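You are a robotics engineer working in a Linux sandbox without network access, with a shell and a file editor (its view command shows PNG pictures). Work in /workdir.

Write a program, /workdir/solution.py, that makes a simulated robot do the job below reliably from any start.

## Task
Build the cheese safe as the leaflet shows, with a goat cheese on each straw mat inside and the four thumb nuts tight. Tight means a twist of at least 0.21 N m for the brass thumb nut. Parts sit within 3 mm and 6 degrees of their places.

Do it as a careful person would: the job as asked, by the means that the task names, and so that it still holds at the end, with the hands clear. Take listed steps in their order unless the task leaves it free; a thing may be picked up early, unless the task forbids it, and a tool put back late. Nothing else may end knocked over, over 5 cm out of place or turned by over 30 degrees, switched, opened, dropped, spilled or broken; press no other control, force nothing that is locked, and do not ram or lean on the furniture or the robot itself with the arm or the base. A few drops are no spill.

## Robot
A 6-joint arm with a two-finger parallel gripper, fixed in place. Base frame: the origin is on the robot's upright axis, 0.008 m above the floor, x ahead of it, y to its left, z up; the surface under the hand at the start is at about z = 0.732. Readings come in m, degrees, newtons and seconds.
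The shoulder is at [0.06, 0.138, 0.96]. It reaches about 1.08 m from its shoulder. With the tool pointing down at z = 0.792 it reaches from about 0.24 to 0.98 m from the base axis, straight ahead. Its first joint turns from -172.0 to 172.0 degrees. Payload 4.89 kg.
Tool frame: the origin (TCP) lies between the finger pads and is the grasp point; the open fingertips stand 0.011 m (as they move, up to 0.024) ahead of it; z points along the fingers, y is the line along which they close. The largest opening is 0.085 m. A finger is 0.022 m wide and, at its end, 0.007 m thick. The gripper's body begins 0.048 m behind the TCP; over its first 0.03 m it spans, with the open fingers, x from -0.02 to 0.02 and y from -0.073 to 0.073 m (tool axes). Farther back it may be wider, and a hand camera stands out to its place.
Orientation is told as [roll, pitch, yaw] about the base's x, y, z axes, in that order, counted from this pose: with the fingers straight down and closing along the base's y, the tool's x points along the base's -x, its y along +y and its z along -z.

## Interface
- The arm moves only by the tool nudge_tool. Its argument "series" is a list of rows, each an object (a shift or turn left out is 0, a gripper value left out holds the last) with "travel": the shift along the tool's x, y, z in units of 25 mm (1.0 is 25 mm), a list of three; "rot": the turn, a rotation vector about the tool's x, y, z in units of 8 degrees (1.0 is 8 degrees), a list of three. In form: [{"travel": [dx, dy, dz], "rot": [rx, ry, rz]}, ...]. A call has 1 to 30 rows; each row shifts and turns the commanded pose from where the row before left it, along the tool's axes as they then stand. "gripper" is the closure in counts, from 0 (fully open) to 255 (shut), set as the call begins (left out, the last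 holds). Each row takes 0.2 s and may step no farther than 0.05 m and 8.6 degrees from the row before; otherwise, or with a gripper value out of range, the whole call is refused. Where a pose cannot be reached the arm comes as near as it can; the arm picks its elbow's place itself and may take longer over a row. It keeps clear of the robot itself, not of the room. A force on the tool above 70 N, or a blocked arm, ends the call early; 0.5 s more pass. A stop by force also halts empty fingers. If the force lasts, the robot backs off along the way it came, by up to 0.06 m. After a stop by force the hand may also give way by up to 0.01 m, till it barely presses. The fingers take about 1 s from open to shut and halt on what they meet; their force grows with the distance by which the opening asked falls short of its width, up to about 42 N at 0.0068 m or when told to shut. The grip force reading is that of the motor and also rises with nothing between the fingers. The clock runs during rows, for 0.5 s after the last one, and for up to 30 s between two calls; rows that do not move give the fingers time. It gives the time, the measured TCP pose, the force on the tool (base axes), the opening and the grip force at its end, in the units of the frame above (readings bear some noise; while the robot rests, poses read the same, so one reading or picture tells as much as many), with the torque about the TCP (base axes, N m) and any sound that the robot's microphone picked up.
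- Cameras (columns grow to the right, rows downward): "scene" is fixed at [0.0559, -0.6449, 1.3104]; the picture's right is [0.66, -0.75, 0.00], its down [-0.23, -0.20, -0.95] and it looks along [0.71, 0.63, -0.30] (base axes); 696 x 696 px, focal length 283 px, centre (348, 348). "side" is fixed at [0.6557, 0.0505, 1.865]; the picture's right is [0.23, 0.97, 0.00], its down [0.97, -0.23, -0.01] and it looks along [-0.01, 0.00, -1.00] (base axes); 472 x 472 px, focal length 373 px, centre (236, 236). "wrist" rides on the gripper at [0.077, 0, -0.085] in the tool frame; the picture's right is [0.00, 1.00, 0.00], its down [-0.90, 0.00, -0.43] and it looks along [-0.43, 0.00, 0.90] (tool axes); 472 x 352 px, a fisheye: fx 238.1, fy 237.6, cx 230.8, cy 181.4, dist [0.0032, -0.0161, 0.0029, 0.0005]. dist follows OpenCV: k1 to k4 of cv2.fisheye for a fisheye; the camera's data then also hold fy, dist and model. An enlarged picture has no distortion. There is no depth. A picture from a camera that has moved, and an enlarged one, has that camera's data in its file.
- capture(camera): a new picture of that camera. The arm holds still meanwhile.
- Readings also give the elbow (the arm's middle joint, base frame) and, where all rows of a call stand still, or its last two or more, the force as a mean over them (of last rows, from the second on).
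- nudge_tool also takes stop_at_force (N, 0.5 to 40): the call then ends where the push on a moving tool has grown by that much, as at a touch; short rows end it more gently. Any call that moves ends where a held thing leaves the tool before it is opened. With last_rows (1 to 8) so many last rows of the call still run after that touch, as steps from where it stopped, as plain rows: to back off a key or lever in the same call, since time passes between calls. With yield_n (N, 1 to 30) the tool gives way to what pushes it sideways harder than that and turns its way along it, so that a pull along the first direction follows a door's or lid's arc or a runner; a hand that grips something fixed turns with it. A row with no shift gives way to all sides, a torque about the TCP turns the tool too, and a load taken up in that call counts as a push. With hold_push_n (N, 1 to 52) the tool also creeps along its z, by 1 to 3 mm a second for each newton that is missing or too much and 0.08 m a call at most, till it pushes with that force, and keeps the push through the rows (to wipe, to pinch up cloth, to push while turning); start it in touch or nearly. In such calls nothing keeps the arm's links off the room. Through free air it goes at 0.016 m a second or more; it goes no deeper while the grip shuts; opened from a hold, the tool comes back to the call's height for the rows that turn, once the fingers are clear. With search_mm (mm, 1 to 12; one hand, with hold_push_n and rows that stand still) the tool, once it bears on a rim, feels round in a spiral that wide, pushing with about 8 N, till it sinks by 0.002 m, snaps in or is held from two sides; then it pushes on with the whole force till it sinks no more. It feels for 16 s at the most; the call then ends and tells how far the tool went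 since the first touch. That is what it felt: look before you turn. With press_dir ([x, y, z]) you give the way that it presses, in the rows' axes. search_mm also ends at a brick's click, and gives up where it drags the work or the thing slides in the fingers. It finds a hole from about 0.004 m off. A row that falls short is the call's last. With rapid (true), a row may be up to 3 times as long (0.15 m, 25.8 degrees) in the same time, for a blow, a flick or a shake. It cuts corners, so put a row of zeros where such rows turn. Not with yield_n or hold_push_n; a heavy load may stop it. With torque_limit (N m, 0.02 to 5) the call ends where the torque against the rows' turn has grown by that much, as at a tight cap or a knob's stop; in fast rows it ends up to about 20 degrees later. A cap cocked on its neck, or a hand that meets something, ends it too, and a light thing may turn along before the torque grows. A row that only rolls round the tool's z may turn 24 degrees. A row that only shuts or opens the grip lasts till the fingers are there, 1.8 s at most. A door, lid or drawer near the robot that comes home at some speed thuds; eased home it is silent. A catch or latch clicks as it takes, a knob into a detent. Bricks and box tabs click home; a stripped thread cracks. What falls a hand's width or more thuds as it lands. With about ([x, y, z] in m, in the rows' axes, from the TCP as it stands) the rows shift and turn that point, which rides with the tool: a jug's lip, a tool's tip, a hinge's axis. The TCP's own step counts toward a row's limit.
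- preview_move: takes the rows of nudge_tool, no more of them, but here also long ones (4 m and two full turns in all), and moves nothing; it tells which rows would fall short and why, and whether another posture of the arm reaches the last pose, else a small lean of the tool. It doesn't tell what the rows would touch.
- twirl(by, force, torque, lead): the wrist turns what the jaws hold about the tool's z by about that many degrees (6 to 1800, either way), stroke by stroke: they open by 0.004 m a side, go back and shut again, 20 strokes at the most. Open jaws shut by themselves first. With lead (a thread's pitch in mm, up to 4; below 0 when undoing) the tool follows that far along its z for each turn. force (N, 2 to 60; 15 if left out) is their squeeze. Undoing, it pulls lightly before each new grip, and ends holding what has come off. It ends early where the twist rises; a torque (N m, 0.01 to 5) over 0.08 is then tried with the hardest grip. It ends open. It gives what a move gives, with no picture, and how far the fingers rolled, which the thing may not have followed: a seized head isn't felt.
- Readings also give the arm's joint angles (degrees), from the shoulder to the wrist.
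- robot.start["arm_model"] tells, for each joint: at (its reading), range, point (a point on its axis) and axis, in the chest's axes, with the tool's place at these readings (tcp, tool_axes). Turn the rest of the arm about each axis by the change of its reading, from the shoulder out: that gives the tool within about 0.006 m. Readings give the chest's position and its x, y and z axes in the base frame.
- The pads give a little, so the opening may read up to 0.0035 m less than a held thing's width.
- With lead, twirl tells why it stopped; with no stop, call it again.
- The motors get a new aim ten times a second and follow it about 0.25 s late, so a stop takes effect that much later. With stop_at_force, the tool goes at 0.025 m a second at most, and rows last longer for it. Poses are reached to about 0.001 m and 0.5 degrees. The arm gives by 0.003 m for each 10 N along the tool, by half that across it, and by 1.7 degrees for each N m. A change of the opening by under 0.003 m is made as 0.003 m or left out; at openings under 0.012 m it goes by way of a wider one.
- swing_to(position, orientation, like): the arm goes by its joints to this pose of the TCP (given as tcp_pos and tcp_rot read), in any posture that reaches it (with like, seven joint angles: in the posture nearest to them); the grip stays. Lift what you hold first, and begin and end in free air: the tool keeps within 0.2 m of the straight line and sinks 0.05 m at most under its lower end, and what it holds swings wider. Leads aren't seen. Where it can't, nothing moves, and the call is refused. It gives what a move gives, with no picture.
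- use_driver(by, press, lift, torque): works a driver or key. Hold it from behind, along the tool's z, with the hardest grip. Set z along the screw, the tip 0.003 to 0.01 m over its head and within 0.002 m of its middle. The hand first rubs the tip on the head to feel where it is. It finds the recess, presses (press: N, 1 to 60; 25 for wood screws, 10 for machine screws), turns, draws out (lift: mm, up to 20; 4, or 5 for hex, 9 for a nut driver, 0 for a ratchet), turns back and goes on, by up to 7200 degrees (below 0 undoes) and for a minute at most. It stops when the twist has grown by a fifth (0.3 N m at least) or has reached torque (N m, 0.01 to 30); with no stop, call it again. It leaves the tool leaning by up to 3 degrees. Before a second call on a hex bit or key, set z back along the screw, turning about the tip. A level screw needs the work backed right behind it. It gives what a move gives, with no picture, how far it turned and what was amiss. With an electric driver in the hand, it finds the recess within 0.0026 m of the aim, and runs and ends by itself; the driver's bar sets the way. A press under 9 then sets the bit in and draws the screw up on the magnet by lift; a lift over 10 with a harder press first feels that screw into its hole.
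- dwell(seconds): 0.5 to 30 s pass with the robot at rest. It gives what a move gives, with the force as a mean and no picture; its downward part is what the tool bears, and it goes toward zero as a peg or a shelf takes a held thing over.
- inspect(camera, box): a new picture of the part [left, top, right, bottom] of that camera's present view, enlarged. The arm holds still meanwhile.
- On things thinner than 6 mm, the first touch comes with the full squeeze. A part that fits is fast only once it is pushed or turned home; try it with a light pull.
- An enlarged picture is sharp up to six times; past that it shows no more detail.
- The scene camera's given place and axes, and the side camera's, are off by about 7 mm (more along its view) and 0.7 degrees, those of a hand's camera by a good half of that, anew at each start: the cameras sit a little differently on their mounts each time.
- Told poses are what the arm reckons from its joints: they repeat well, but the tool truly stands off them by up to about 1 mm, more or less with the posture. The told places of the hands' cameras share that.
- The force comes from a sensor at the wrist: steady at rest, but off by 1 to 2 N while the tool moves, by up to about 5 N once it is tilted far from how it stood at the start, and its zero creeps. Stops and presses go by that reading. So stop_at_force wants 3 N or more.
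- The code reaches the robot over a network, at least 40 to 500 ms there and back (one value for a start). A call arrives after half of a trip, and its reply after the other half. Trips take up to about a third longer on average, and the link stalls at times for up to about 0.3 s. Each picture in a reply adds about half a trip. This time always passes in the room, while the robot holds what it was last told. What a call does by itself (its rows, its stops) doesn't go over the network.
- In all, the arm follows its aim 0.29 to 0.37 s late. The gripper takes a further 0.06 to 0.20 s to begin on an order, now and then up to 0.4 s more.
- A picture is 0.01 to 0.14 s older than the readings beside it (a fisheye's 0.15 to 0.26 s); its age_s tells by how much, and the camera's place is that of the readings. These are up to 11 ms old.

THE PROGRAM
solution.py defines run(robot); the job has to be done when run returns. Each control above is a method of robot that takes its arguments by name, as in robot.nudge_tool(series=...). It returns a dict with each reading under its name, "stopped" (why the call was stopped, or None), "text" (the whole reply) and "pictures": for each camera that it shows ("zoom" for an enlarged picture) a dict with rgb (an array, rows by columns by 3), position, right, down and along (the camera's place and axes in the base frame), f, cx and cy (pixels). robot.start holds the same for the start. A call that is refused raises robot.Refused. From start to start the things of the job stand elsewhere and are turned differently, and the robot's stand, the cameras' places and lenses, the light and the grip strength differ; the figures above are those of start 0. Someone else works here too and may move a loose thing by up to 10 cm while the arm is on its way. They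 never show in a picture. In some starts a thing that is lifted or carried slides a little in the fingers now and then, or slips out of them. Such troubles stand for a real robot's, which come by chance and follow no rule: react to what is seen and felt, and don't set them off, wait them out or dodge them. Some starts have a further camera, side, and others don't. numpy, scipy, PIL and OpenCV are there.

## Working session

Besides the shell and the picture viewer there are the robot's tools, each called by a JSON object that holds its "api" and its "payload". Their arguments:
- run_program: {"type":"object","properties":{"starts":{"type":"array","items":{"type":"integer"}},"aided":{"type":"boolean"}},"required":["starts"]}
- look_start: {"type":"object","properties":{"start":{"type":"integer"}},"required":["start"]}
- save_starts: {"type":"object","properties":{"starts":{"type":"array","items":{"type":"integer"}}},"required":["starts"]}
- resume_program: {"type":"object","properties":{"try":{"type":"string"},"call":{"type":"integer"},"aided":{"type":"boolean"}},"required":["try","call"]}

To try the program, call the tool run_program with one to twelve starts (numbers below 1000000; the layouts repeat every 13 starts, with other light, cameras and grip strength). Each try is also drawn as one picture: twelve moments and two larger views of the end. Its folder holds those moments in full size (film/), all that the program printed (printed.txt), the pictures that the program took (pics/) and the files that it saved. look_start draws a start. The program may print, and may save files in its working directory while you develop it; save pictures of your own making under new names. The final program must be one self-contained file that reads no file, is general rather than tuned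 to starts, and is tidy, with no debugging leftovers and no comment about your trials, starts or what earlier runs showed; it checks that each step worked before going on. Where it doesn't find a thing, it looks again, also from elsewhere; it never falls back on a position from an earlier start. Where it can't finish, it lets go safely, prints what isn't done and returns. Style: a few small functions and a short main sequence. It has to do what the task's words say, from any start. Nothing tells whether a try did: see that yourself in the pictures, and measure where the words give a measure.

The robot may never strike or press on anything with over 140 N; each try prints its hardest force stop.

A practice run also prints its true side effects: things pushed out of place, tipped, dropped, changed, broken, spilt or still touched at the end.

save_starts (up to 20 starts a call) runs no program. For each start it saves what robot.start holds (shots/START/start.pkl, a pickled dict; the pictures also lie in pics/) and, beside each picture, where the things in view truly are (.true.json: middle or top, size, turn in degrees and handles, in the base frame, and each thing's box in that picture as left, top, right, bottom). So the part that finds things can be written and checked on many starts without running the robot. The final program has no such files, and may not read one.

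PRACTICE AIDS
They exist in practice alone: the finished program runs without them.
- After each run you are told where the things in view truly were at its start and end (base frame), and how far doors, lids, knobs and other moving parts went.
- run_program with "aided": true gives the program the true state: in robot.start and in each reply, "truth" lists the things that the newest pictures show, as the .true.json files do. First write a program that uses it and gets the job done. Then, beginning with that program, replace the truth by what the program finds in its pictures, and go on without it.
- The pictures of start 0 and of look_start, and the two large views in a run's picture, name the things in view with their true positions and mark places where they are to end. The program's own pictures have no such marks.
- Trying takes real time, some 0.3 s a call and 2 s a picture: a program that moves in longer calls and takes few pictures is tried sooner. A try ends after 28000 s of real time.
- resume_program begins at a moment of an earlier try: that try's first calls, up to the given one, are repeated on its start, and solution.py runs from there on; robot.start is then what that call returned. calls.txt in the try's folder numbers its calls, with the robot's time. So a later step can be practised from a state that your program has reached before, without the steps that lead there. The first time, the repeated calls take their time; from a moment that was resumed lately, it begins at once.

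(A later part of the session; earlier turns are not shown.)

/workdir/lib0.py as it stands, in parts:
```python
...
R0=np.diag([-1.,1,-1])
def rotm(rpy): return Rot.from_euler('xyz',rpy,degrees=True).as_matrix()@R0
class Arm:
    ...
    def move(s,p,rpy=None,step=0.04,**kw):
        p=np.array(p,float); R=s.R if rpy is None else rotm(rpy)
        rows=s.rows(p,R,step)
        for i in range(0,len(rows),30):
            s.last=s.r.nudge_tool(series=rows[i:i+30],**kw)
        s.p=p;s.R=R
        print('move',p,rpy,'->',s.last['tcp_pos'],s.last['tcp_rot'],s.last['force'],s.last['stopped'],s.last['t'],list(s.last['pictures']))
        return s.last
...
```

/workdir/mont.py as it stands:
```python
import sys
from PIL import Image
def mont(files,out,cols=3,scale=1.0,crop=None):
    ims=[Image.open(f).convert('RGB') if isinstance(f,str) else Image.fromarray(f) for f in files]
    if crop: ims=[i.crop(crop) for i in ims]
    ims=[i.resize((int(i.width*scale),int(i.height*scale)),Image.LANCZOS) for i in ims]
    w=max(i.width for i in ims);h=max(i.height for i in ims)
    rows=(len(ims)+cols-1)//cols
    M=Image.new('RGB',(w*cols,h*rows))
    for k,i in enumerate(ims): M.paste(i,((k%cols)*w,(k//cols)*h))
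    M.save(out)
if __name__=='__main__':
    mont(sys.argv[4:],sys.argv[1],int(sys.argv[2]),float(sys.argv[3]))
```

View /workdir/pics/a.png

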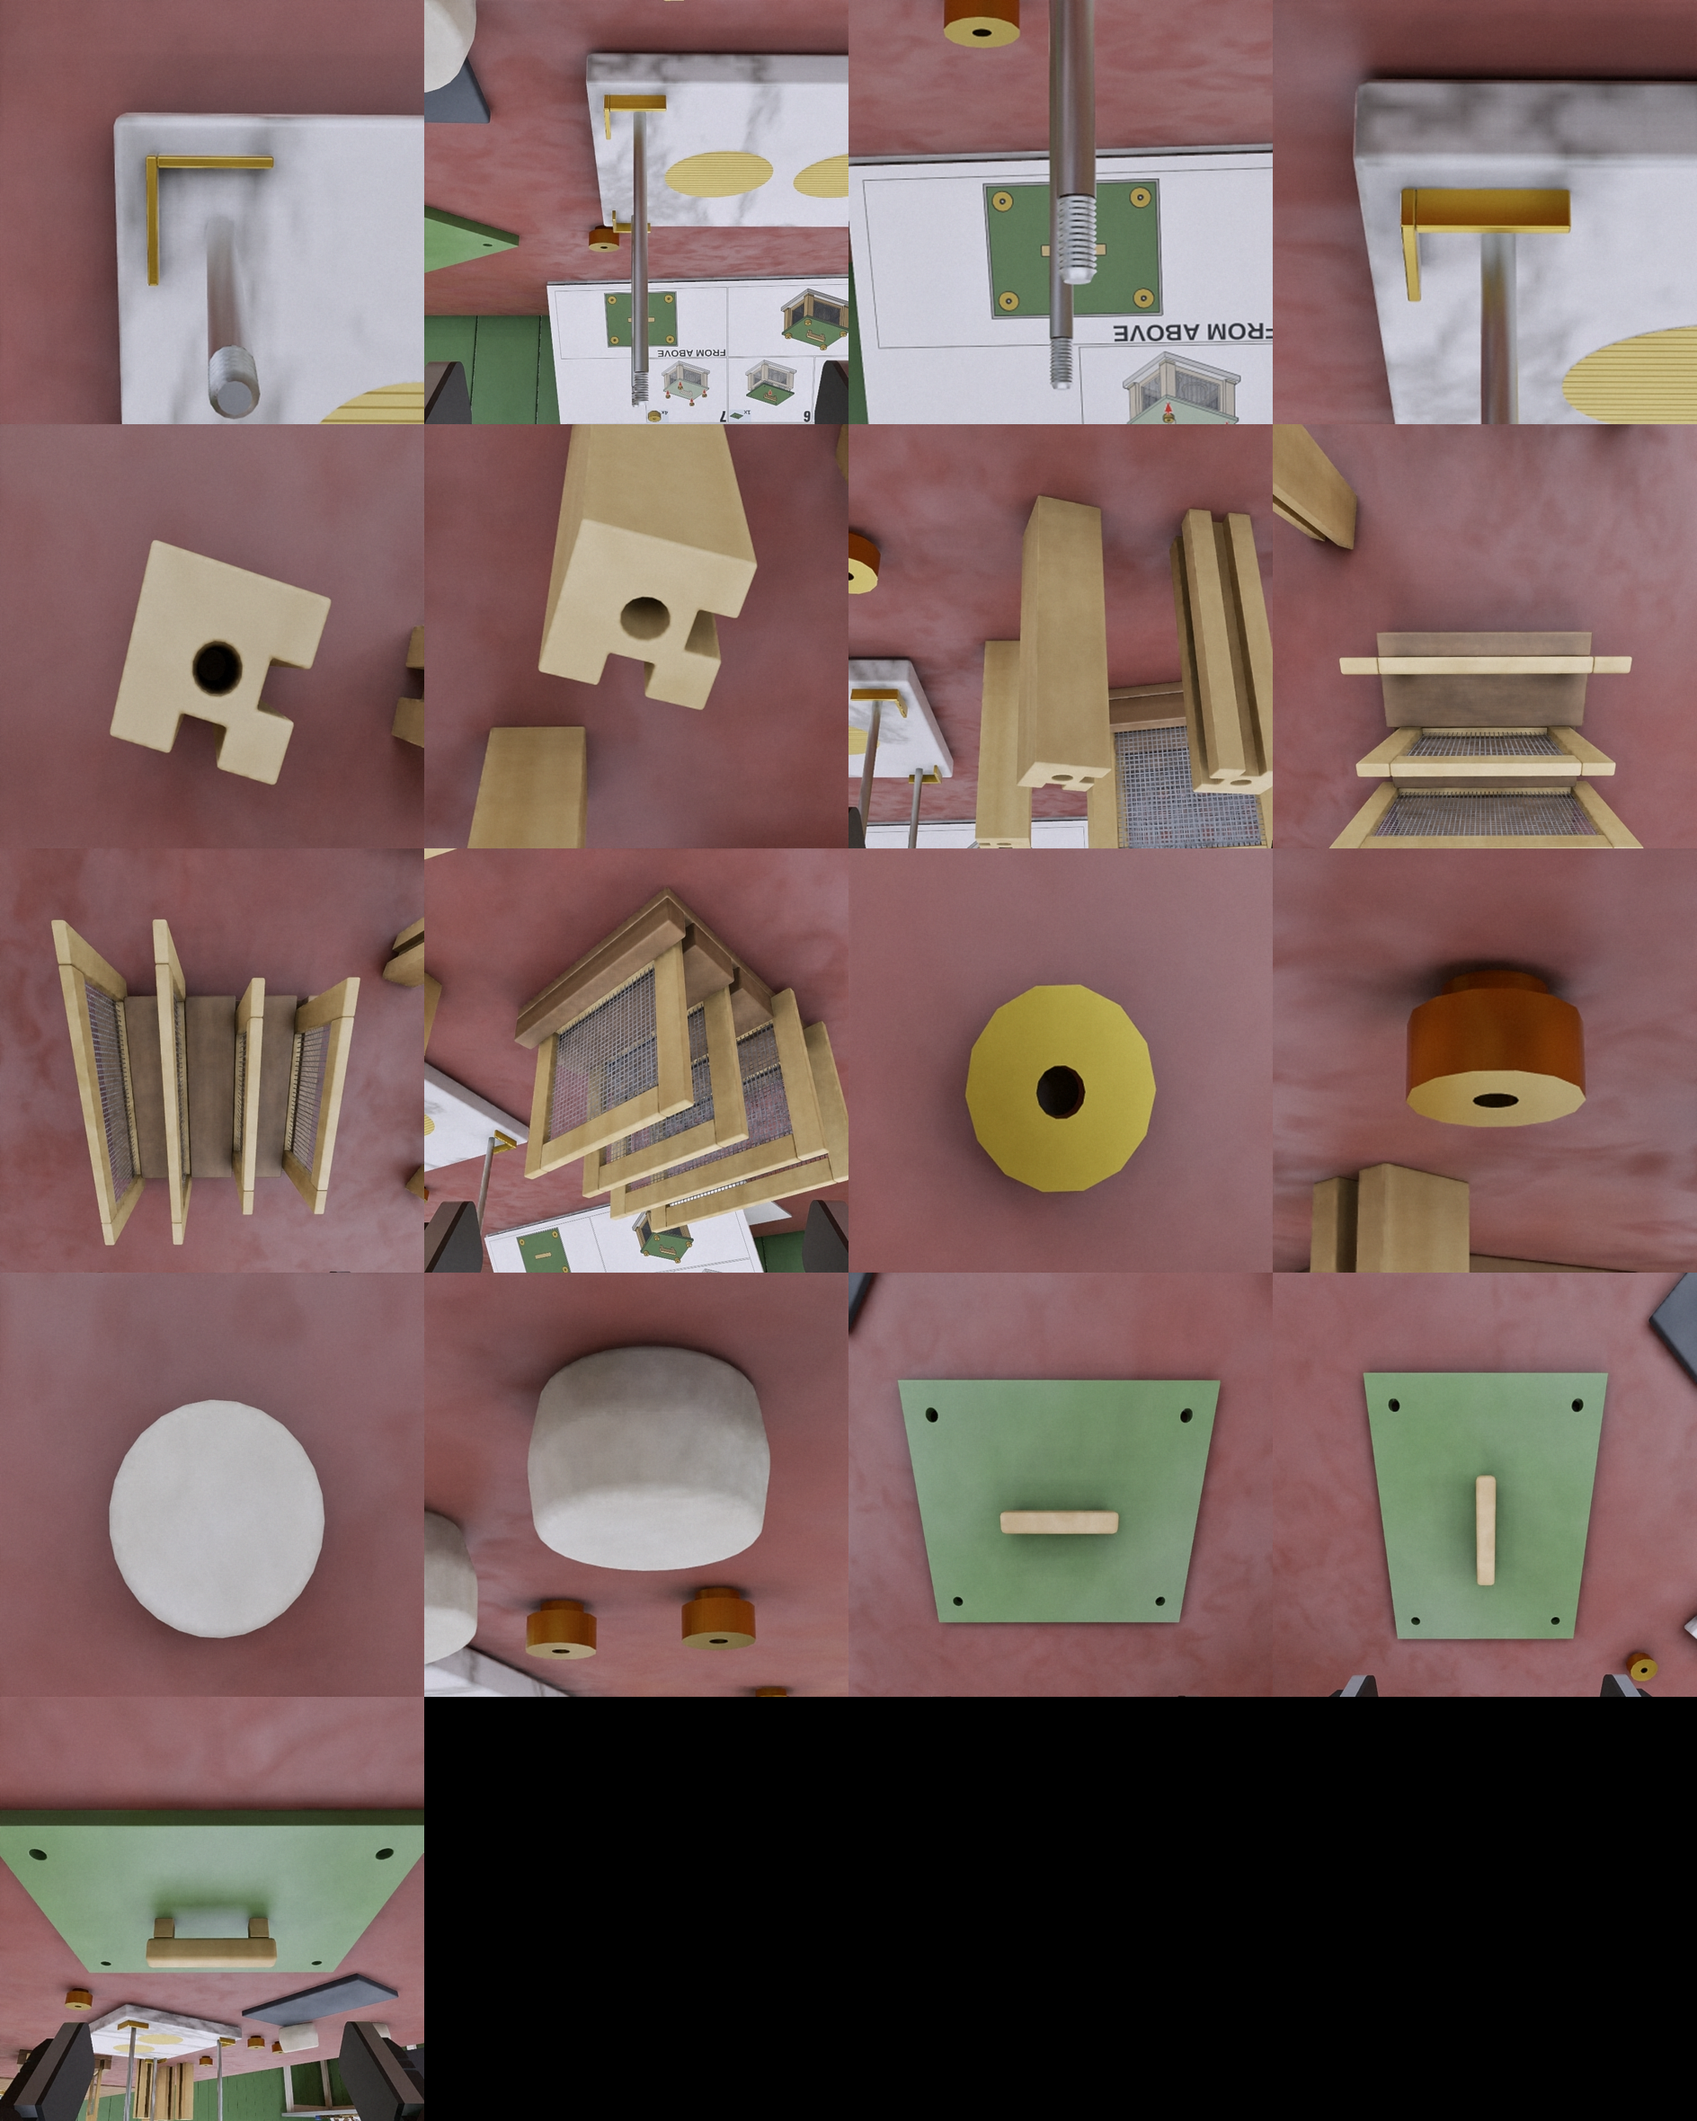

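```bash
cd /workdir; cat > vis0.py <<'E'
import numpy as np, cv2, pickle
from scipy.optimize import least_squares
from scipy.spatial.transform import Rotation as Rot
from scipy import ndimage as ndi
np.set_printoptions(precision=3,suppress=True,linewidth=170)
class View:
    def __init__(s,c):
        s.c=c; s.img=c['rgb'].astype(np.float32)
        R=np.c_[c['right'],c['down'],c['along']];U,_,V=np.linalg.svd(R);s.R0=U@V;s.o0=np.array(c['position'])
        s.set(np.zeros(7))
    def set(s,h):
        s.o=s.o0+s.R0@h[:3]; s.R=s.R0@cv2.Rodrigues(np.array(h[3:6]))[0]; s.k=1+h[6]; return s
    def proj(s,P):
        c=s.c;q=(P-s.o)@s.R
        if 'dist' in c:
            r=np.hypot(q[...,0],q[...,1])+1e-12;t=np.arctan2(r,q[...,2]);k=c['dist']
            xy=q[...,:2]*(t*(1+k[0]*t**2+k[1]*t**4+k[2]*t**6+k[3]*t**8)/r)[...,None]
        else: xy=q[...,:2]/q[...,2:]
        return xy*[c['f'],c.get('fy',c['f'])]*s.k+[c['cx']-.5,c['cy']-.5]
    def rays(s,uv):
        c=s.c;return np.c_[(uv-[c['cx']-.5,c['cy']-.5])/c['f']/s.k,np.ones(len(uv))]@s.R.T
    def ortho(s,o,a,b,n):
        g=np.linspace(-1,1,n);P=o+g[None,:,None]*a+g[:,None,None]*b
        uv=s.proj(P).astype(np.float32)
        return cv2.remap(s.c['rgb'],uv,None,cv2.INTER_CUBIC)
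E
python3 - <<'E'
from vis0 import *
w,zs=pickle.load(open('runs/006_start9/conv.pkl','rb'))
W=View(w);Z=[View(z) for z in zs]
for z in zs: print({k:v for k,v in z.items() if k in('f','cx','cy')},z['rgb'].shape,z['rgb'].mean((0,1)))
def cmp(A,B):
    g=np.stack(np.meshgrid(np.arange(472.),np.arange(472.)),-1).reshape(-1,2)
    uv=B.proj(B.o+(A.rays(g)@A.R)@B.R.T).reshape(472,472,2).astype(np.float32)
    b=cv2.remap(B.img,uv,None,cv2.INTER_CUBIC)
    M=np.eye(2,3,dtype=np.float32)
    sg=A.c['f']/B.c['f']
    a=cv2.GaussianBlur(A.img[...,2],(0,0),sg*.7)
    cc,M=cv2.findTransformECC(a,b[...,2],M,cv2.MOTION_AFFINE)
    print(round(cc,3),(M[:,:2]-np.eye(2)).ravel()*100,'% shift in B px',(M@[236,236,1]-236)/sg,'mean',A.img.mean((0,1)),b.mean((0,1)))
cmp(Z[1],Z[0]);cmp(Z[0],W);cmp(Z[1],W);cmp(Z[2],W);cmp(Z[0],Z[3]);cmp(Z[1],Z[3])
from mont import mont
mont([w['rgb'],zs[3]['rgb']],'pics/a.png',2)
E
```

```text
{'f': 382.1, 'cx': 235.3, 'cy': 367.4} (472, 472, 3) [150.54  124.763 125.366]
{'f': 1303.8, 'cx': 417.7, 'cy': 479.7} (472, 472, 3) [188.217 182.479 171.341]
{'f': 933.3, 'cx': -193.6, 'cy': 722.0} (472, 472, 3) [145.828 120.094 120.722]
{'f': 110.0, 'cx': 235.8, 'cy': 235.8} (472, 472, 3) [111.546  93.819  90.121]
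0.991 [ 0.005  0.006  0.031 -0.091] % shift in B px [0.086 0.063] mean [188.214 182.477 171.341] [181.119 176.246 166.479]
0.994 [ 0.048 -0.072 -0.09  -0.097] % shift in B px [-0.154 -0.102] mean [150.539 124.762 125.365] [169.985 153.304 135.154]
0.988 [-0.062 -0.299 -0.285 -0.062] % shift in B px [-0.217 -0.144] mean [188.214 182.477 171.341] [206.712 215.324 179.755]
0.988 [ 0.214  0.043 -0.036 -0.011] % shift in B px [-0.031 -0.092] mean [145.829 120.093 120.722] [161.594 145.607 128.877]
0.993 [ 0.158 -0.011  0.008  0.123] % shift in B px [0.171 0.166] mean [150.539 124.762 125.365] [153.201 126.992 127.741]
0.988 [ 0.006 -0.56  -0.556  0.15 ] % shift in B px [0.112 0.186] mean [188.214 182.477 171.341] [186.081 180.994 171.233]
```

View /workdir/pics/a.png

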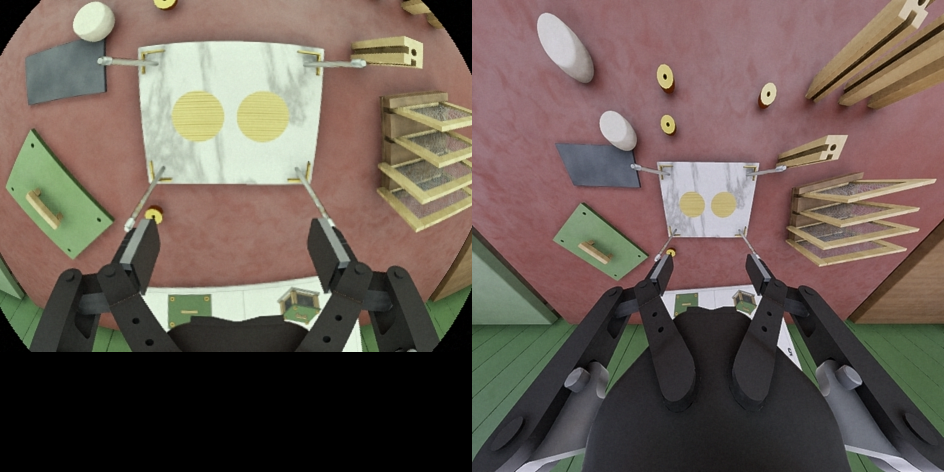

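```bash
cd /workdir; cat lib0.py > solution.py; cat >> solution.py <<'E'
def run(robot):
    a=Arm(robot)
    def err(tag=''):
        d=a.last; print(tag,np.round((np.array(d['tcp_pos'])-a.p)*1e3,1),d['tcp_rot'],d['force'],d['t'])
    def dw(t=0.5): a.last=robot.dwell(seconds=t)
    P=np.array([0.531,-0.236,0.85])
    a.move(P,[0,0,0]);err('arr');dw();err('dw');dw(2);err('dw2')
    for ax in range(3):
        for s in (1,1,1,1,-1,-1,-1,-1):
            a.move(a.p+np.eye(3)[ax]*s*0.0003);err(f'ax{ax} {s}')
    for k in range(3):
        a.move(P+[0,0,0.13]);err('up');a.move(P+[0,0,0.065],step=0.005);err('mid');a.move(P,step=0.005);err('down')
    for g in (20,40,60,80,100,120,150,180,210,230,240,255,230,180,100,0):
        d=robot.nudge_tool(series=[{'gripper':g}]); print(g,d['grip_width'],d['gripper_force'],d['t'])
    a.move([0.5295,-0.236,0.731+0.028],step=0.01)
    for g in (100,104,106,108,109,110,111,112,113,114,116,118,120,124):
        robot.nudge_tool(series=[{'gripper':80}])
        d=robot.nudge_tool(series=[{'gripper':g}]); dw(); print(g,d['grip_width'],d['gripper_force'],a.last['grip_width'],a.last['gripper_force'],a.last['force'])
    d=robot.nudge_tool(series=[{'gripper':40}])
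    print(d['text'])
    a.move(P)
    print(robot.preview_move(series=[{'travel':[-22,0,0]}]))
    print(robot.preview_move(series=[{'travel':[-2,0,0]}]))
    robot.inspect(camera='wrist',box=[121,15,341,235])
E
sed -i "s/^        print('move'.*$//" solution.py
```

```text
(no output)
```

{"api": "run_program", "payload": {"starts": [0]}}

```text
start 0: the program crashed; ended at 59 s after 37 calls; force stops 0; side effects: none; picture: runs/007_start0/film.png
truly, at the start (base frame, m): grooved post middle [0.694, 0.184, 0.783], turned -77.0 degrees; grooved post middle [0.644, 0.23, 0.783], turned 15.0 degrees; grooved post middle [0.799, 0.265, 0.783], turned 162.0 degrees; grooved post middle [0.674, 0.327, 0.783], turned 65.0 degrees; short mesh panel middle [0.853, 0.19, 0.79], turned -87.0 degrees; short mesh panel middle [0.893, 0.192, 0.79], turned -87.0 degrees; long mesh panel middle [0.932, 0.194, 0.79], turned -87.0 degrees; long mesh panel middle [0.971, 0.196, 0.79], turned -87.0 degrees; round goat cheese middle [0.657, -0.241, 0.754], turned 119.0 degrees; round goat cheese middle [0.531, -0.236, 0.746], turned -97.0 degrees; cheese safe roof middle [0.834, -0.308, 0.75], turned 170.0 degrees; brass thumb nut middle [0.515, -0.056, 0.739], turned 79.0 degrees; brass thumb nut middle [0.597, 0.088, 0.739], turned 79.0 degrees; brass thumb nut middle [0.952, -0.068, 0.739], turned 68.0 degrees; brass thumb nut middle [0.959, 0.062, 0.739], turned -148.0 degrees; cheese safe base middle [0.793, -0.016, 0.8], turned -103.0 degrees
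truly, at the end (base frame, m): grooved post middle [0.694, 0.184, 0.783], turned -77.0 degrees; grooved post middle [0.644, 0.23, 0.783], turned 15.0 degrees; grooved post middle [0.799, 0.265, 0.783], turned 162.0 degrees; grooved post middle [0.674, 0.327, 0.783], turned 65.0 degrees; short mesh panel middle [0.853, 0.19, 0.79], turned -87.0 degrees; short mesh panel middle [0.893, 0.192, 0.79], turned -87.0 degrees; long mesh panel middle [0.932, 0.194, 0.79], turned -87.0 degrees; long mesh panel middle [0.971, 0.196, 0.79], turned -87.0 degrees; round goat cheese middle [0.657, -0.241, 0.754], turned 119.0 degrees; round goat cheese middle [0.531, -0.236, 0.746], turned -97.0 degrees; cheese safe roof middle [0.834, -0.308, 0.75], turned 170.0 degrees; brass thumb nut middle [0.515, -0.056, 0.739], turned 79.0 degrees; brass thumb nut middle [0.597, 0.088, 0.739], turned 79.0 degrees; brass thumb nut middle [0.952, -0.068, 0.739], turned 68.0 degrees; brass thumb nut middle [0.959, 0.062, 0.739], turned -148.0 degrees; cheese slate middle [0.669, -0.238, 0.735], turned -119.0 degrees
ax0 1 [ 1.1 -0.3 -0.4] [0.1, 0.1, -0.1] [-0.3, 0.8, 0.1] 11.1
ax0 -1 [ 1.4 -0.2 -0.4] [0.1, 0.1, -0.1] [0.0, 1.0, -0.2] 12.1
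ax0 -1 [ 0.5  0.  -0.4] [0.1, 0.1, -0.1] [-0.7, 0.2, -0.1] 13.1
ax0 -1 [ 0.9  0.1 -0.5] [0.1, 0.1, -0.1] [-0.4, 0.5, -0.2] 14.3
ax0 -1 [ 1.2  0.1 -0.5] [0.1, 0.1, -0.1] [-0.8, 0.5, -0.2] 15.4
ax1 1 [ 1.2 -0.2 -0.5] [0.1, 0.1, -0.1] [-0.6, 0.4, -0.2] 16.4
ax1 1 [ 0.4  0.3 -0.3] [0.1, 0.1, -0.1] [-0.5, 0.5, 0.0] 17.5
ax1 1 [ 0.4  0.  -0.3] [0.1, 0.1, -0.1] [-0.6, 0.6, -0.4] 18.6
ax1 1 [ 0.4 -0.3 -0.3] [0.1, 0.1, -0.1] [-0.4, 0.6, -0.7] 19.6
ax1 -1 [ 0.4  0.  -0.3] [0.1, 0.1, -0.1] [-0.4, 0.3, -0.2] 20.6
ax1 -1 [ 0.4  0.3 -0.3] [0.1, 0.1, -0.1] [-0.7, 0.6, -0.1] 21.7
ax1 -1 [ 0.4  0.6 -0.3] [0.1, 0.1, -0.1] [-0.5, 0.4, -0.3] 22.7
ax1 -1 [ 1.1  0.2 -0.5] [0.2, 0.1, -0.1] [-0.5, 0.7, 0.0] 23.8
ax2 1 [ 1.1  0.2 -0.7] [0.1, 0.1, -0.1] [-0.3, 0.8, -0.1] 24.8
ax2 1 [1.3 0.1 0.1] [0.1, 0.1, -0.1] [-0.6, 0.8, -0.7] 25.8
ax2 1 [ 1.3  0.1 -0.2] [0.1, 0.1, -0.1] [-0.4, 0.9, -0.8] 26.9
ax2 1 [ 1.3  0.1 -0.5] [0.1, 0.1, -0.1] [-0.3, 0.9, -0.4] 28.0
ax2 -1 [ 1.3  0.1 -0.2] [0.1, 0.1, -0.1] [-0.6, 1.1, -0.5] 29.0
ax2 -1 [1.3 0.1 0.1] [0.1, 0.1, -0.1] [-0.3, 1.0, -0.7] 30.1
ax2 -1 [1.3 0.1 0.4] [0.1, 0.1, -0.1] [-0.3, 1.0, -0.4] 31.1
ax2 -1 [ 1.2  0.2 -0.3] [0.1, 0.1, -0.1] [-0.1, 0.3, -0.6] 32.2
up [ 0.6 -0.1  0. ] [0.1, 0.1, -0.1] [-0.2, 0.7, -0.4] 33.8
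mid [ 1.  -0.1 -0.3] [0.2, 0.1, -0.1] [0.1, 0.6, 0.7] 37.2
down [0.7 0.4 0.4] [0.2, 0.1, -0.1] [-0.3, 0.3, 0.6] 40.9
up [0.9 0.  0.5] [0.1, 0.1, -0.1] [-0.3, -0.2, -0.3] 42.6
mid [1.3 0.  1.1] [0.1, 0.1, -0.1] [-0.7, 0.4, -0.2] 46.0
down [0.9 0.2 1.2] [0.2, 0.1, -0.1] [0.1, 0.1, -0.1] 49.7
up [0.8 0.1 0.8] [0.1, 0.1, -0.1] [-0.8, 0.7, -0.1] 51.4
mid [0.9 0.  1.1] [0.1, 0.1, -0.1] [0.2, 0.6, 0.3] 54.8
down [0.9 0.1 1.8] [0.2, 0.1, -0.1] [-0.1, 0.3, -0.1] 58.5
Traceback (most recent call last):
  File "solution.py", line 46, in run
    d=robot.nudge_tool(series=[{'gripper':g}]); print(g,d['grip_width'],d['gripper_force'],d['t'])
Refused: a row must be an object with the names that the interface gives
```

```bash
cd /workdir; d=$(ls -d runs/* | tail -1); head -38 $d/printed.txt
```

```text
arr [ 0.8 -0.4 -0.5] [0.3, 0.1, -0.1] [-0.2, 0.6, 0.6] 3.0
dw [ 0.9  0.  -0.3] [0.1, 0.1, -0.1] [-0.6, 0.6, 0.6] 4.2
dw2 [ 0.9  0.  -0.3] [0.1, 0.1, -0.1] [-0.4, 0.7, 0.3] 6.8
ax0 1 [ 0.6  0.  -0.3] [0.1, 0.1, -0.1] [-0.1, 0.4, 0.4] 7.9
ax0 1 [ 0.3  0.  -0.3] [0.1, 0.1, -0.1] [-0.4, 0.7, 0.3] 8.9
ax0 1 [ 0.5  0.7 -0.4] [0.1, 0.1, -0.1] [-0.3, 0.2, 0.3] 10.0
ax0 1 [ 1.1 -0.3 -0.4] [0.1, 0.1, -0.1] [-0.3, 0.8, 0.1] 11.1
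ax0 -1 [ 1.4 -0.2 -0.4] [0.1, 0.1, -0.1] [0.0, 1.0, -0.2] 12.1
ax0 -1 [ 0.5  0.  -0.4] [0.1, 0.1, -0.1] [-0.7, 0.2, -0.1] 13.1
ax0 -1 [ 0.9  0.1 -0.5] [0.1, 0.1, -0.1] [-0.4, 0.5, -0.2] 14.3
ax0 -1 [ 1.2  0.1 -0.5] [0.1, 0.1, -0.1] [-0.8, 0.5, -0.2] 15.4
ax1 1 [ 1.2 -0.2 -0.5] [0.1, 0.1, -0.1] [-0.6, 0.4, -0.2] 16.4
ax1 1 [ 0.4  0.3 -0.3] [0.1, 0.1, -0.1] [-0.5, 0.5, 0.0] 17.5
ax1 1 [ 0.4  0.  -0.3] [0.1, 0.1, -0.1] [-0.6, 0.6, -0.4] 18.6
ax1 1 [ 0.4 -0.3 -0.3] [0.1, 0.1, -0.1] [-0.4, 0.6, -0.7] 19.6
ax1 -1 [ 0.4  0.  -0.3] [0.1, 0.1, -0.1] [-0.4, 0.3, -0.2] 20.6
ax1 -1 [ 0.4  0.3 -0.3] [0.1, 0.1, -0.1] [-0.7, 0.6, -0.1] 21.7
ax1 -1 [ 0.4  0.6 -0.3] [0.1, 0.1, -0.1] [-0.5, 0.4, -0.3] 22.7
ax1 -1 [ 1.1  0.2 -0.5] [0.2, 0.1, -0.1] [-0.5, 0.7, 0.0] 23.8
ax2 1 [ 1.1  0.2 -0.7] [0.1, 0.1, -0.1] [-0.3, 0.8, -0.1] 24.8
ax2 1 [1.3 0.1 0.1] [0.1, 0.1, -0.1] [-0.6, 0.8, -0.7] 25.8
ax2 1 [ 1.3  0.1 -0.2] [0.1, 0.1, -0.1] [-0.4, 0.9, -0.8] 26.9
ax2 1 [ 1.3  0.1 -0.5] [0.1, 0.1, -0.1] [-0.3, 0.9, -0.4] 28.0
ax2 -1 [ 1.3  0.1 -0.2] [0.1, 0.1, -0.1] [-0.6, 1.1, -0.5] 29.0
ax2 -1 [1.3 0.1 0.1] [0.1, 0.1, -0.1] [-0.3, 1.0, -0.7] 30.1
ax2 -1 [1.3 0.1 0.4] [0.1, 0.1, -0.1] [-0.3, 1.0, -0.4] 31.1
ax2 -1 [ 1.2  0.2 -0.3] [0.1, 0.1, -0.1] [-0.1, 0.3, -0.6] 32.2
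up [ 0.6 -0.1  0. ] [0.1, 0.1, -0.1] [-0.2, 0.7, -0.4] 33.8
mid [ 1.  -0.1 -0.3] [0.2, 0.1, -0.1] [0.1, 0.6, 0.7] 37.2
down [0.7 0.4 0.4] [0.2, 0.1, -0.1] [-0.3, 0.3, 0.6] 40.9
up [0.9 0.  0.5] [0.1, 0.1, -0.1] [-0.3, -0.2, -0.3] 42.6
mid [1.3 0.  1.1] [0.1, 0.1, -0.1] [-0.7, 0.4, -0.2] 46.0
down [0.9 0.2 1.2] [0.2, 0.1, -0.1] [0.1, 0.1, -0.1] 49.7
up [0.8 0.1 0.8] [0.1, 0.1, -0.1] [-0.8, 0.7, -0.1] 51.4
mid [0.9 0.  1.1] [0.1, 0.1, -0.1] [0.2, 0.6, 0.3] 54.8
down [0.9 0.1 1.8] [0.2, 0.1, -0.1] [-0.1, 0.3, -0.1] 58.5
Traceback (most recent call last):
```

```bash
cd /workdir; cat lib0.py > solution.py; cat >> solution.py <<'E'
def run(robot):
    a=Arm(robot)
    def dw(t=0.5): a.last=robot.dwell(seconds=t)
    def sync(): a.p=np.array(a.last['tcp_pos']);a.R=rotm(a.last['tcp_rot'])
    def servo(P,rpy,n=6):
        o=[]
        for k in range(n):
            sync();a.move(P,rpy);o.append((np.round((np.array(a.last['tcp_pos'])-P)*1e3,1).tolist(),a.last['tcp_rot']))
        print(o)
    P=np.array([0.531,-0.236,0.85])
    servo(P+[.2,.2,.15],[0,0,60]);servo(P+[.3,.1,.15],[0,0,-100]);servo(P+[.1,0,.05],[0,0,10]);servo(P,[0,0,0])
    for g in (20,40,60,80,100,120,150,180,210,230,240,255,230,180,100,0):
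        d=robot.nudge_tool(series=[{}],gripper=g); print(g,d['grip_width'],d['gripper_force'],d['t'],end=' | ')
    print()
    sync();a.move([0.5295,-0.236,0.731+0.028],step=0.01)
    for g in (100,104,106,108,109,110,111,112,113,114,116,118,120,124):
        robot.nudge_tool(series=[{}],gripper=80)
        d=robot.nudge_tool(series=[{}],gripper=g); dw(); print(g,d['grip_width'],d['gripper_force'],a.last['grip_width'],a.last['gripper_force'],a.last['force'])
    d=robot.nudge_tool(series=[{}],gripper=40)
    a.move(P)
    print(robot.preview_move(series=[{'travel':[-22,0,0]}]))
    print(robot.preview_move(series=[{'travel':[-2,0,0]}]))
    robot.inspect(camera='wrist',box=[121,15,341,235])
E
sed -i "s/^        print('move'.*$//" solution.py
```

```text
(no output)
```

{"api": "run_program", "payload": {"starts": [0]}}

```text
start 0: the program ran to its end; ended at 117 s after 88 calls; force stops 0; side effects: none; picture: runs/008_start0/film.png
truly, at the start (base frame, m): grooved post middle [0.694, 0.184, 0.783], turned -77.0 degrees; grooved post middle [0.644, 0.23, 0.783], turned 15.0 degrees; grooved post middle [0.799, 0.265, 0.783], turned 162.0 degrees; grooved post middle [0.674, 0.327, 0.783], turned 65.0 degrees; short mesh panel middle [0.853, 0.19, 0.79], turned -87.0 degrees; short mesh panel middle [0.893, 0.192, 0.79], turned -87.0 degrees; long mesh panel middle [0.932, 0.194, 0.79], turned -87.0 degrees; long mesh panel middle [0.971, 0.196, 0.79], turned -87.0 degrees; round goat cheese middle [0.657, -0.241, 0.754], turned 119.0 degrees; round goat cheese middle [0.531, -0.236, 0.746], turned -97.0 degrees; cheese safe roof middle [0.834, -0.308, 0.75], turned 170.0 degrees; brass thumb nut middle [0.515, -0.056, 0.739],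 turned 79.0 degrees; brass thumb nut middle [0.597, 0.088, 0.739], turned 79.0 degrees; brass thumb nut middle [0.952, -0.068, 0.739], turned 68.0 degrees; brass thumb nut middle [0.959, 0.062, 0.739], turned -148.0 degrees; cheese safe base middle [0.793, -0.016, 0.8], turned -103.0 degrees
truly, at the end (base frame, m): grooved post middle [0.694, 0.184, 0.783], turned -77.0 degrees; grooved post middle [0.644, 0.23, 0.783], turned 15.0 degrees; grooved post middle [0.799, 0.265, 0.783], turned 162.0 degrees; grooved post middle [0.674, 0.327, 0.783], turned 65.0 degrees; short mesh panel middle [0.853, 0.19, 0.79], turned -87.0 degrees; short mesh panel middle [0.893, 0.192, 0.79], turned -87.0 degrees; long mesh panel middle [0.932, 0.194, 0.79], turned -87.0 degrees; long mesh panel middle [0.971, 0.196, 0.79], turned -87.0 degrees; round goat cheese middle [0.657, -0.241, 0.754], turned 119.0 degrees; round goat cheese middle [0.531, -0.237, 0.746], turned -97.0 degrees; cheese safe roof middle [0.834, -0.308, 0.75], turned 170.0 degrees; brass thumb nut middle [0.515, -0.056, 0.739], turned 79.0 degrees; brass thumb nut middle [0.597, 0.088, 0.739], turned 79.0 degrees; brass thumb nut middle [0.952, -0.068, 0.739], turned 68.0 degrees; brass thumb nut middle [0.959, 0.062, 0.739], turned -148.0 degrees; cheese slate middle [0.669, -0.238, 0.735], turned -119.0 degrees
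[([0.8, -0.1, -0.5], [0.1, 0.1, 60.0]), ([-0.1, 0.5, 0.3], [0.0, 0.1, 59.9]), ([-0.0, 0.4, 0.3], [0.0, 0.1, 59.9]), ([-0.4, -0.4, -0.5], [-0.1, -0.2, 60.2]), ([0.3, 0.2, 0.4], [-0.1, -0.2, 60.3]), ([-0.4, -0.8, 0.2], [0.0, 0.3, 59.8])]
[([-0.4, 0.3, -1.3], [-0.4, 0.2, -99.9]), ([0.9, 0.2, 0.9], [0.1, -0.1, -99.9]), ([-0.8, -0.5, 0.4], [0.3, 0.2, -100.2]), ([-0.1, 0.6, -0.9], [0.0, -0.2, -100.2]), ([0.7, -0.3, 0.3], [-0.4, 0.1, -99.7]), ([0.4, -0.2, 0.1], [0.3, 0.2, -100.2])]
[([-0.7, -0.2, 0.4], [-0.1, 0.1, 10.0]), ([-0.5, 0.0, 0.5], [-0.1, 0.1, 9.9]), ([0.8, 0.0, -0.4], [-0.1, 0.1, 9.9]), ([-0.1, -0.6, -0.7], [0.2, -0.3, 9.9]), ([0.3, 0.7, 0.4], [-0.1, 0.1, 10.4]), ([-0.7, 0.1, 0.2], [-0.1, 0.1, 9.9])]
[([0.5, 0.6, -0.2], [0.2, -0.5, -0.1]), ([-0.1, -0.3, -0.3], [0.2, 0.3, -0.1]), ([-0.2, -0.2, -0.3], [-0.2, 0.0, -0.1]), ([-0.3, -0.2, 0.7], [-0.2, 0.0, 0.5]), ([0.4, 0.4, -0.5], [0.2, 0.3, 0.0]), ([0.3, 0.3, -0.5], [-0.2, 0.0, 0.0])]
20 0.0784 0.1 35.1 | 40 0.0724 0.1 36.7 | 60 0.0653 0.0 38.0 | 80 0.0585 0.0 39.6 | 100 0.052 0.0 40.9 | 120 0.0452 0.0 42.1 | 150 0.0352 0.0 43.4 | 180 0.0252 0.1 44.6 | 210 0.0151 0.1 45.9 | 230 0.0083 0.2 47.1 | 240 0.0041 0.1 48.8 | 255 0.0 33.8 50.1 | 230 0.008 0.1 51.6 | 180 0.0248 0.0 53.0 | 100 0.052 0.0 54.5 | 0 0.0848 0.2 56.1 | 
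100 0.052 0.1 0.052 0.1 [0.1, 0.4, 0.1]
104 0.0508 0.0 0.0508 0.1 [0.2, 0.7, 0.3]
106 0.05 0.1 0.05 0.0 [0.0, 0.8, 0.5]
108 0.0488 0.0 0.0488 0.0 [0.0, 0.8, 0.2]
109 0.0488 0.1 0.0488 0.0 [0.3, 0.7, 0.2]
110 0.0488 0.1 0.0488 0.1 [0.0, 0.6, -0.1]
111 0.0479 0.0 0.0479 0.0 [0.2, 0.4, 0.3]
112 0.0479 0.1 0.0479 0.1 [-0.2, 0.6, -0.1]
113 0.0479 0.1 0.0479 0.0 [0.4, 0.8, 0.0]
114 0.0467 0.0 0.0467 0.0 [0.2, 0.4, 0.3]
116 0.0467 0.0 0.0467 0.1 [0.1, 0.8, 0.1]
118 0.0467 1.3 0.0467 2.2 [-0.2, 0.6, 0.1]
120 0.0461 36.4 0.0461 23.6 [0.0, 0.8, 0.6]
124 0.0464 7.9 0.0464 8.5 [0.2, 0.5, 1.1]
{'stopped': None, 'text': 'would fall short: row 1 (row 1: joint 3 at its end (1 is at the shoulder); short by 0.135 m and 0.0 degrees; no clear posture reaches the last pose from here)', 'would fall short': 'row 1 (row 1: joint 3 at its end (1 is at the shoulder); short by 0.135 m and 0.0 degrees; no clear posture reaches the last pose from here)', 'pictures': {}}
{'stopped': None, 'text': 'every row is in reach', 'every row is in reach': '', 'pictures': {}}
```

```bash
cd /workdir; cat lib0.py > solution.py; cat >> solution.py <<'E'
def run(robot):
    a=Arm(robot)
    def dw(t=0.5): a.last=robot.dwell(seconds=t)
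    def sync(): a.p=np.array(a.last['tcp_pos']);a.R=rotm(a.last['tcp_rot'])
    P=np.array([0.5295,-0.2365,0.85])
    a.move(P,[0,0,0])
    a.move([0.5295,-0.2365,0.731+0.028],step=0.01)
    robot.inspect(camera='wrist',box=[141,170,321,350])
    for g in (115,116,117,118,118,119,119,120,120,121,121,122,123,124,126,130,255):
        robot.nudge_tool(series=[{}],gripper=90)
        d=robot.nudge_tool(series=[{}],gripper=g); dw(); e=a.last
        a.move(a.p+[0,0,0.006]);dw(1);f=a.last
        a.move(a.p-[0,0,0.006])
        print(g,d['grip_width'],d['gripper_force'],'|',e['grip_width'],e['gripper_force'],e['force'],'|',f['grip_width'],f['gripper_force'],f['force'],[t['centre'] for t in f['truth'] if 'goat' in t['name'] and t['centre'][0]<.6])
    dw(5)
    robot.inspect(camera='wrist',box=[141,170,321,350])
    d=robot.nudge_tool(series=[{}],gripper=40)
    robot.inspect(camera='wrist',box=[141,170,321,350])
    a.move(P+[.07,0,0])
    robot.inspect(camera='wrist',box=[171,15,291,135])
E
sed -i "s/^        print('move'.*$//" solution.py
```

```text
(no output)
```

{"api": "run_program", "payload": {"starts": [0], "aided": true}}

```text
start 0: the program ran to its end; ended at 150 s after 111 calls; force stops 0; side effects: none; picture: runs/009_start0/film.png
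truly, at the start (base frame, m): grooved post middle [0.694, 0.184, 0.783], turned -77.0 degrees; grooved post middle [0.644, 0.23, 0.783], turned 15.0 degrees; grooved post middle [0.799, 0.265, 0.783], turned 162.0 degrees; grooved post middle [0.674, 0.327, 0.783], turned 65.0 degrees; short mesh panel middle [0.853, 0.19, 0.79], turned -87.0 degrees; short mesh panel middle [0.893, 0.192, 0.79], turned -87.0 degrees; long mesh panel middle [0.932, 0.194, 0.79], turned -87.0 degrees; long mesh panel middle [0.971, 0.196, 0.79], turned -87.0 degrees; round goat cheese middle [0.657, -0.241, 0.754], turned 119.0 degrees; round goat cheese middle [0.531, -0.236, 0.746], turned -97.0 degrees; cheese safe roof middle [0.834, -0.308, 0.75], turned 170.0 degrees; brass thumb nut middle [0.515, -0.056, 0.739], turned 79.0 degrees; brass thumb nut middle [0.597, 0.088, 0.739], turned 79.0 degrees; brass thumb nut middle [0.952, -0.068, 0.739], turned 68.0 degrees; brass thumb nut middle [0.959, 0.062, 0.739], turned -148.0 degrees; cheese safe base middle [0.793, -0.016, 0.8], turned -103.0 degrees
truly, at the end (base frame, m): grooved post middle [0.694, 0.184, 0.783], turned -77.0 degrees; grooved post middle [0.644, 0.23, 0.783], turned 15.0 degrees; grooved post middle [0.799, 0.265, 0.783], turned 162.0 degrees; grooved post middle [0.674, 0.327, 0.783], turned 65.0 degrees; short mesh panel middle [0.853, 0.19, 0.79], turned -87.0 degrees; short mesh panel middle [0.893, 0.192, 0.79], turned -87.0 degrees; long mesh panel middle [0.932, 0.194, 0.79], turned -87.0 degrees; long mesh panel middle [0.971, 0.196, 0.79], turned -87.0 degrees; round goat cheese middle [0.657, -0.241, 0.754], turned 119.0 degrees; round goat cheese middle [0.531, -0.236, 0.746], turned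 -98.0 degrees; cheese safe roof middle [0.834, -0.308, 0.75], turned 170.0 degrees; brass thumb nut middle [0.515, -0.056, 0.739], turned 79.0 degrees; brass thumb nut middle [0.597, 0.088, 0.739], turned 79.0 degrees; brass thumb nut middle [0.952, -0.068, 0.739], turned 68.0 degrees; brass thumb nut middle [0.959, 0.062, 0.739], turned -148.0 degrees; cheese slate middle [0.669, -0.238, 0.735], turned -119.0 degrees
115 0.0473 0.0 | 0.0473 0.2 [-0.9, 0.7, 0.3] | 0.0473 0.0 [-0.2, 0.7, -0.3] [[0.531, -0.236, 0.746]]
116 0.0467 1.0 | 0.0467 1.1 [-0.1, 0.1, 0.6] | 0.0467 0.2 [-0.6, 0.5, -0.9] [[0.531, -0.236, 0.752]]
117 0.0467 0.6 | 0.0467 0.6 [0.1, 0.3, 0.0] | 0.0467 0.2 [-0.2, 0.0, -0.6] [[0.531, -0.236, 0.752]]
118 0.0464 1.8 | 0.0464 2.5 [-0.3, 0.5, 0.6] | 0.0464 1.7 [0.5, 0.6, -0.4] [[0.531, -0.236, 0.752]]
118 0.0467 1.2 | 0.0467 1.1 [-0.3, 0.1, 1.0] | 0.0467 0.2 [0.0, 0.9, -1.4] [[0.531, -0.236, 0.752]]
119 0.0464 2.2 | 0.0464 3.0 [-1.0, 0.2, 0.3] | 0.0464 2.2 [-0.7, 0.1, -0.7] [[0.531, -0.236, 0.752]]
119 0.0464 4.1 | 0.0464 3.7 [-0.1, 0.2, 0.6] | 0.0464 3.4 [0.0, 0.0, -1.3] [[0.531, -0.237, 0.752]]
120 0.0464 3.3 | 0.0464 3.7 [-0.2, 0.4, 0.7] | 0.0464 3.4 [-0.3, -0.1, -1.0] [[0.531, -0.236, 0.752]]
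120 0.0464 3.9 | 0.0464 4.2 [-0.5, 0.8, 1.0] | 0.0464 3.3 [0.3, 0.8, -0.8] [[0.531, -0.236, 0.752]]
121 0.0464 3.7 | 0.0464 3.9 [-0.6, 0.7, 0.7] | 0.0464 4.0 [0.0, -0.3, -0.7] [[0.531, -0.236, 0.752]]
121 0.0464 3.9 | 0.0464 3.9 [0.2, 0.1, 0.8] | 0.0464 4.1 [-0.6, 0.2, -0.9] [[0.531, -0.236, 0.752]]
122 0.0464 5.3 | 0.0464 5.5 [-0.6, 0.1, 3.2] | 0.0464 5.2 [-1.2, 1.9, -1.1] [[0.531, -0.236, 0.752]]
123 0.0464 7.3 | 0.0464 7.1 [-0.9, 0.3, 1.4] | 0.0464 7.2 [0.1, 0.4, -1.1] [[0.531, -0.236, 0.752]]
124 0.0464 7.8 | 0.0464 8.2 [-0.5, 1.0, 1.5] | 0.0464 7.5 [-0.4, 0.1, 0.0] [[0.531, -0.236, 0.752]]
126 0.0464 11.6 | 0.0464 11.0 [-1.2, 0.1, 2.8] | 0.0464 10.9 [-0.9, 0.6, 0.3] [[0.531, -0.236, 0.751]]
130 0.0461 19.5 | 0.0461 19.7 [0.5, 0.5, 0.4] | 0.0461 19.1 [0.4, 0.2, 0.0] [[0.531, -0.236, 0.752]]
255 0.0456 41.0 | 0.0456 40.8 [-0.5, 0.6, 0.7] | 0.0456 40.9 [0.0, 0.2, -0.4] [[0.531, -0.236, 0.752]]
```

```bash
cd /workdir; d=$(ls -d runs/* | tail -1); echo $d; python3 mont.py pics/a.png 4 0.8 $(ls $d/pics/*zoom.png)
```

```text
runs/009_start0
```

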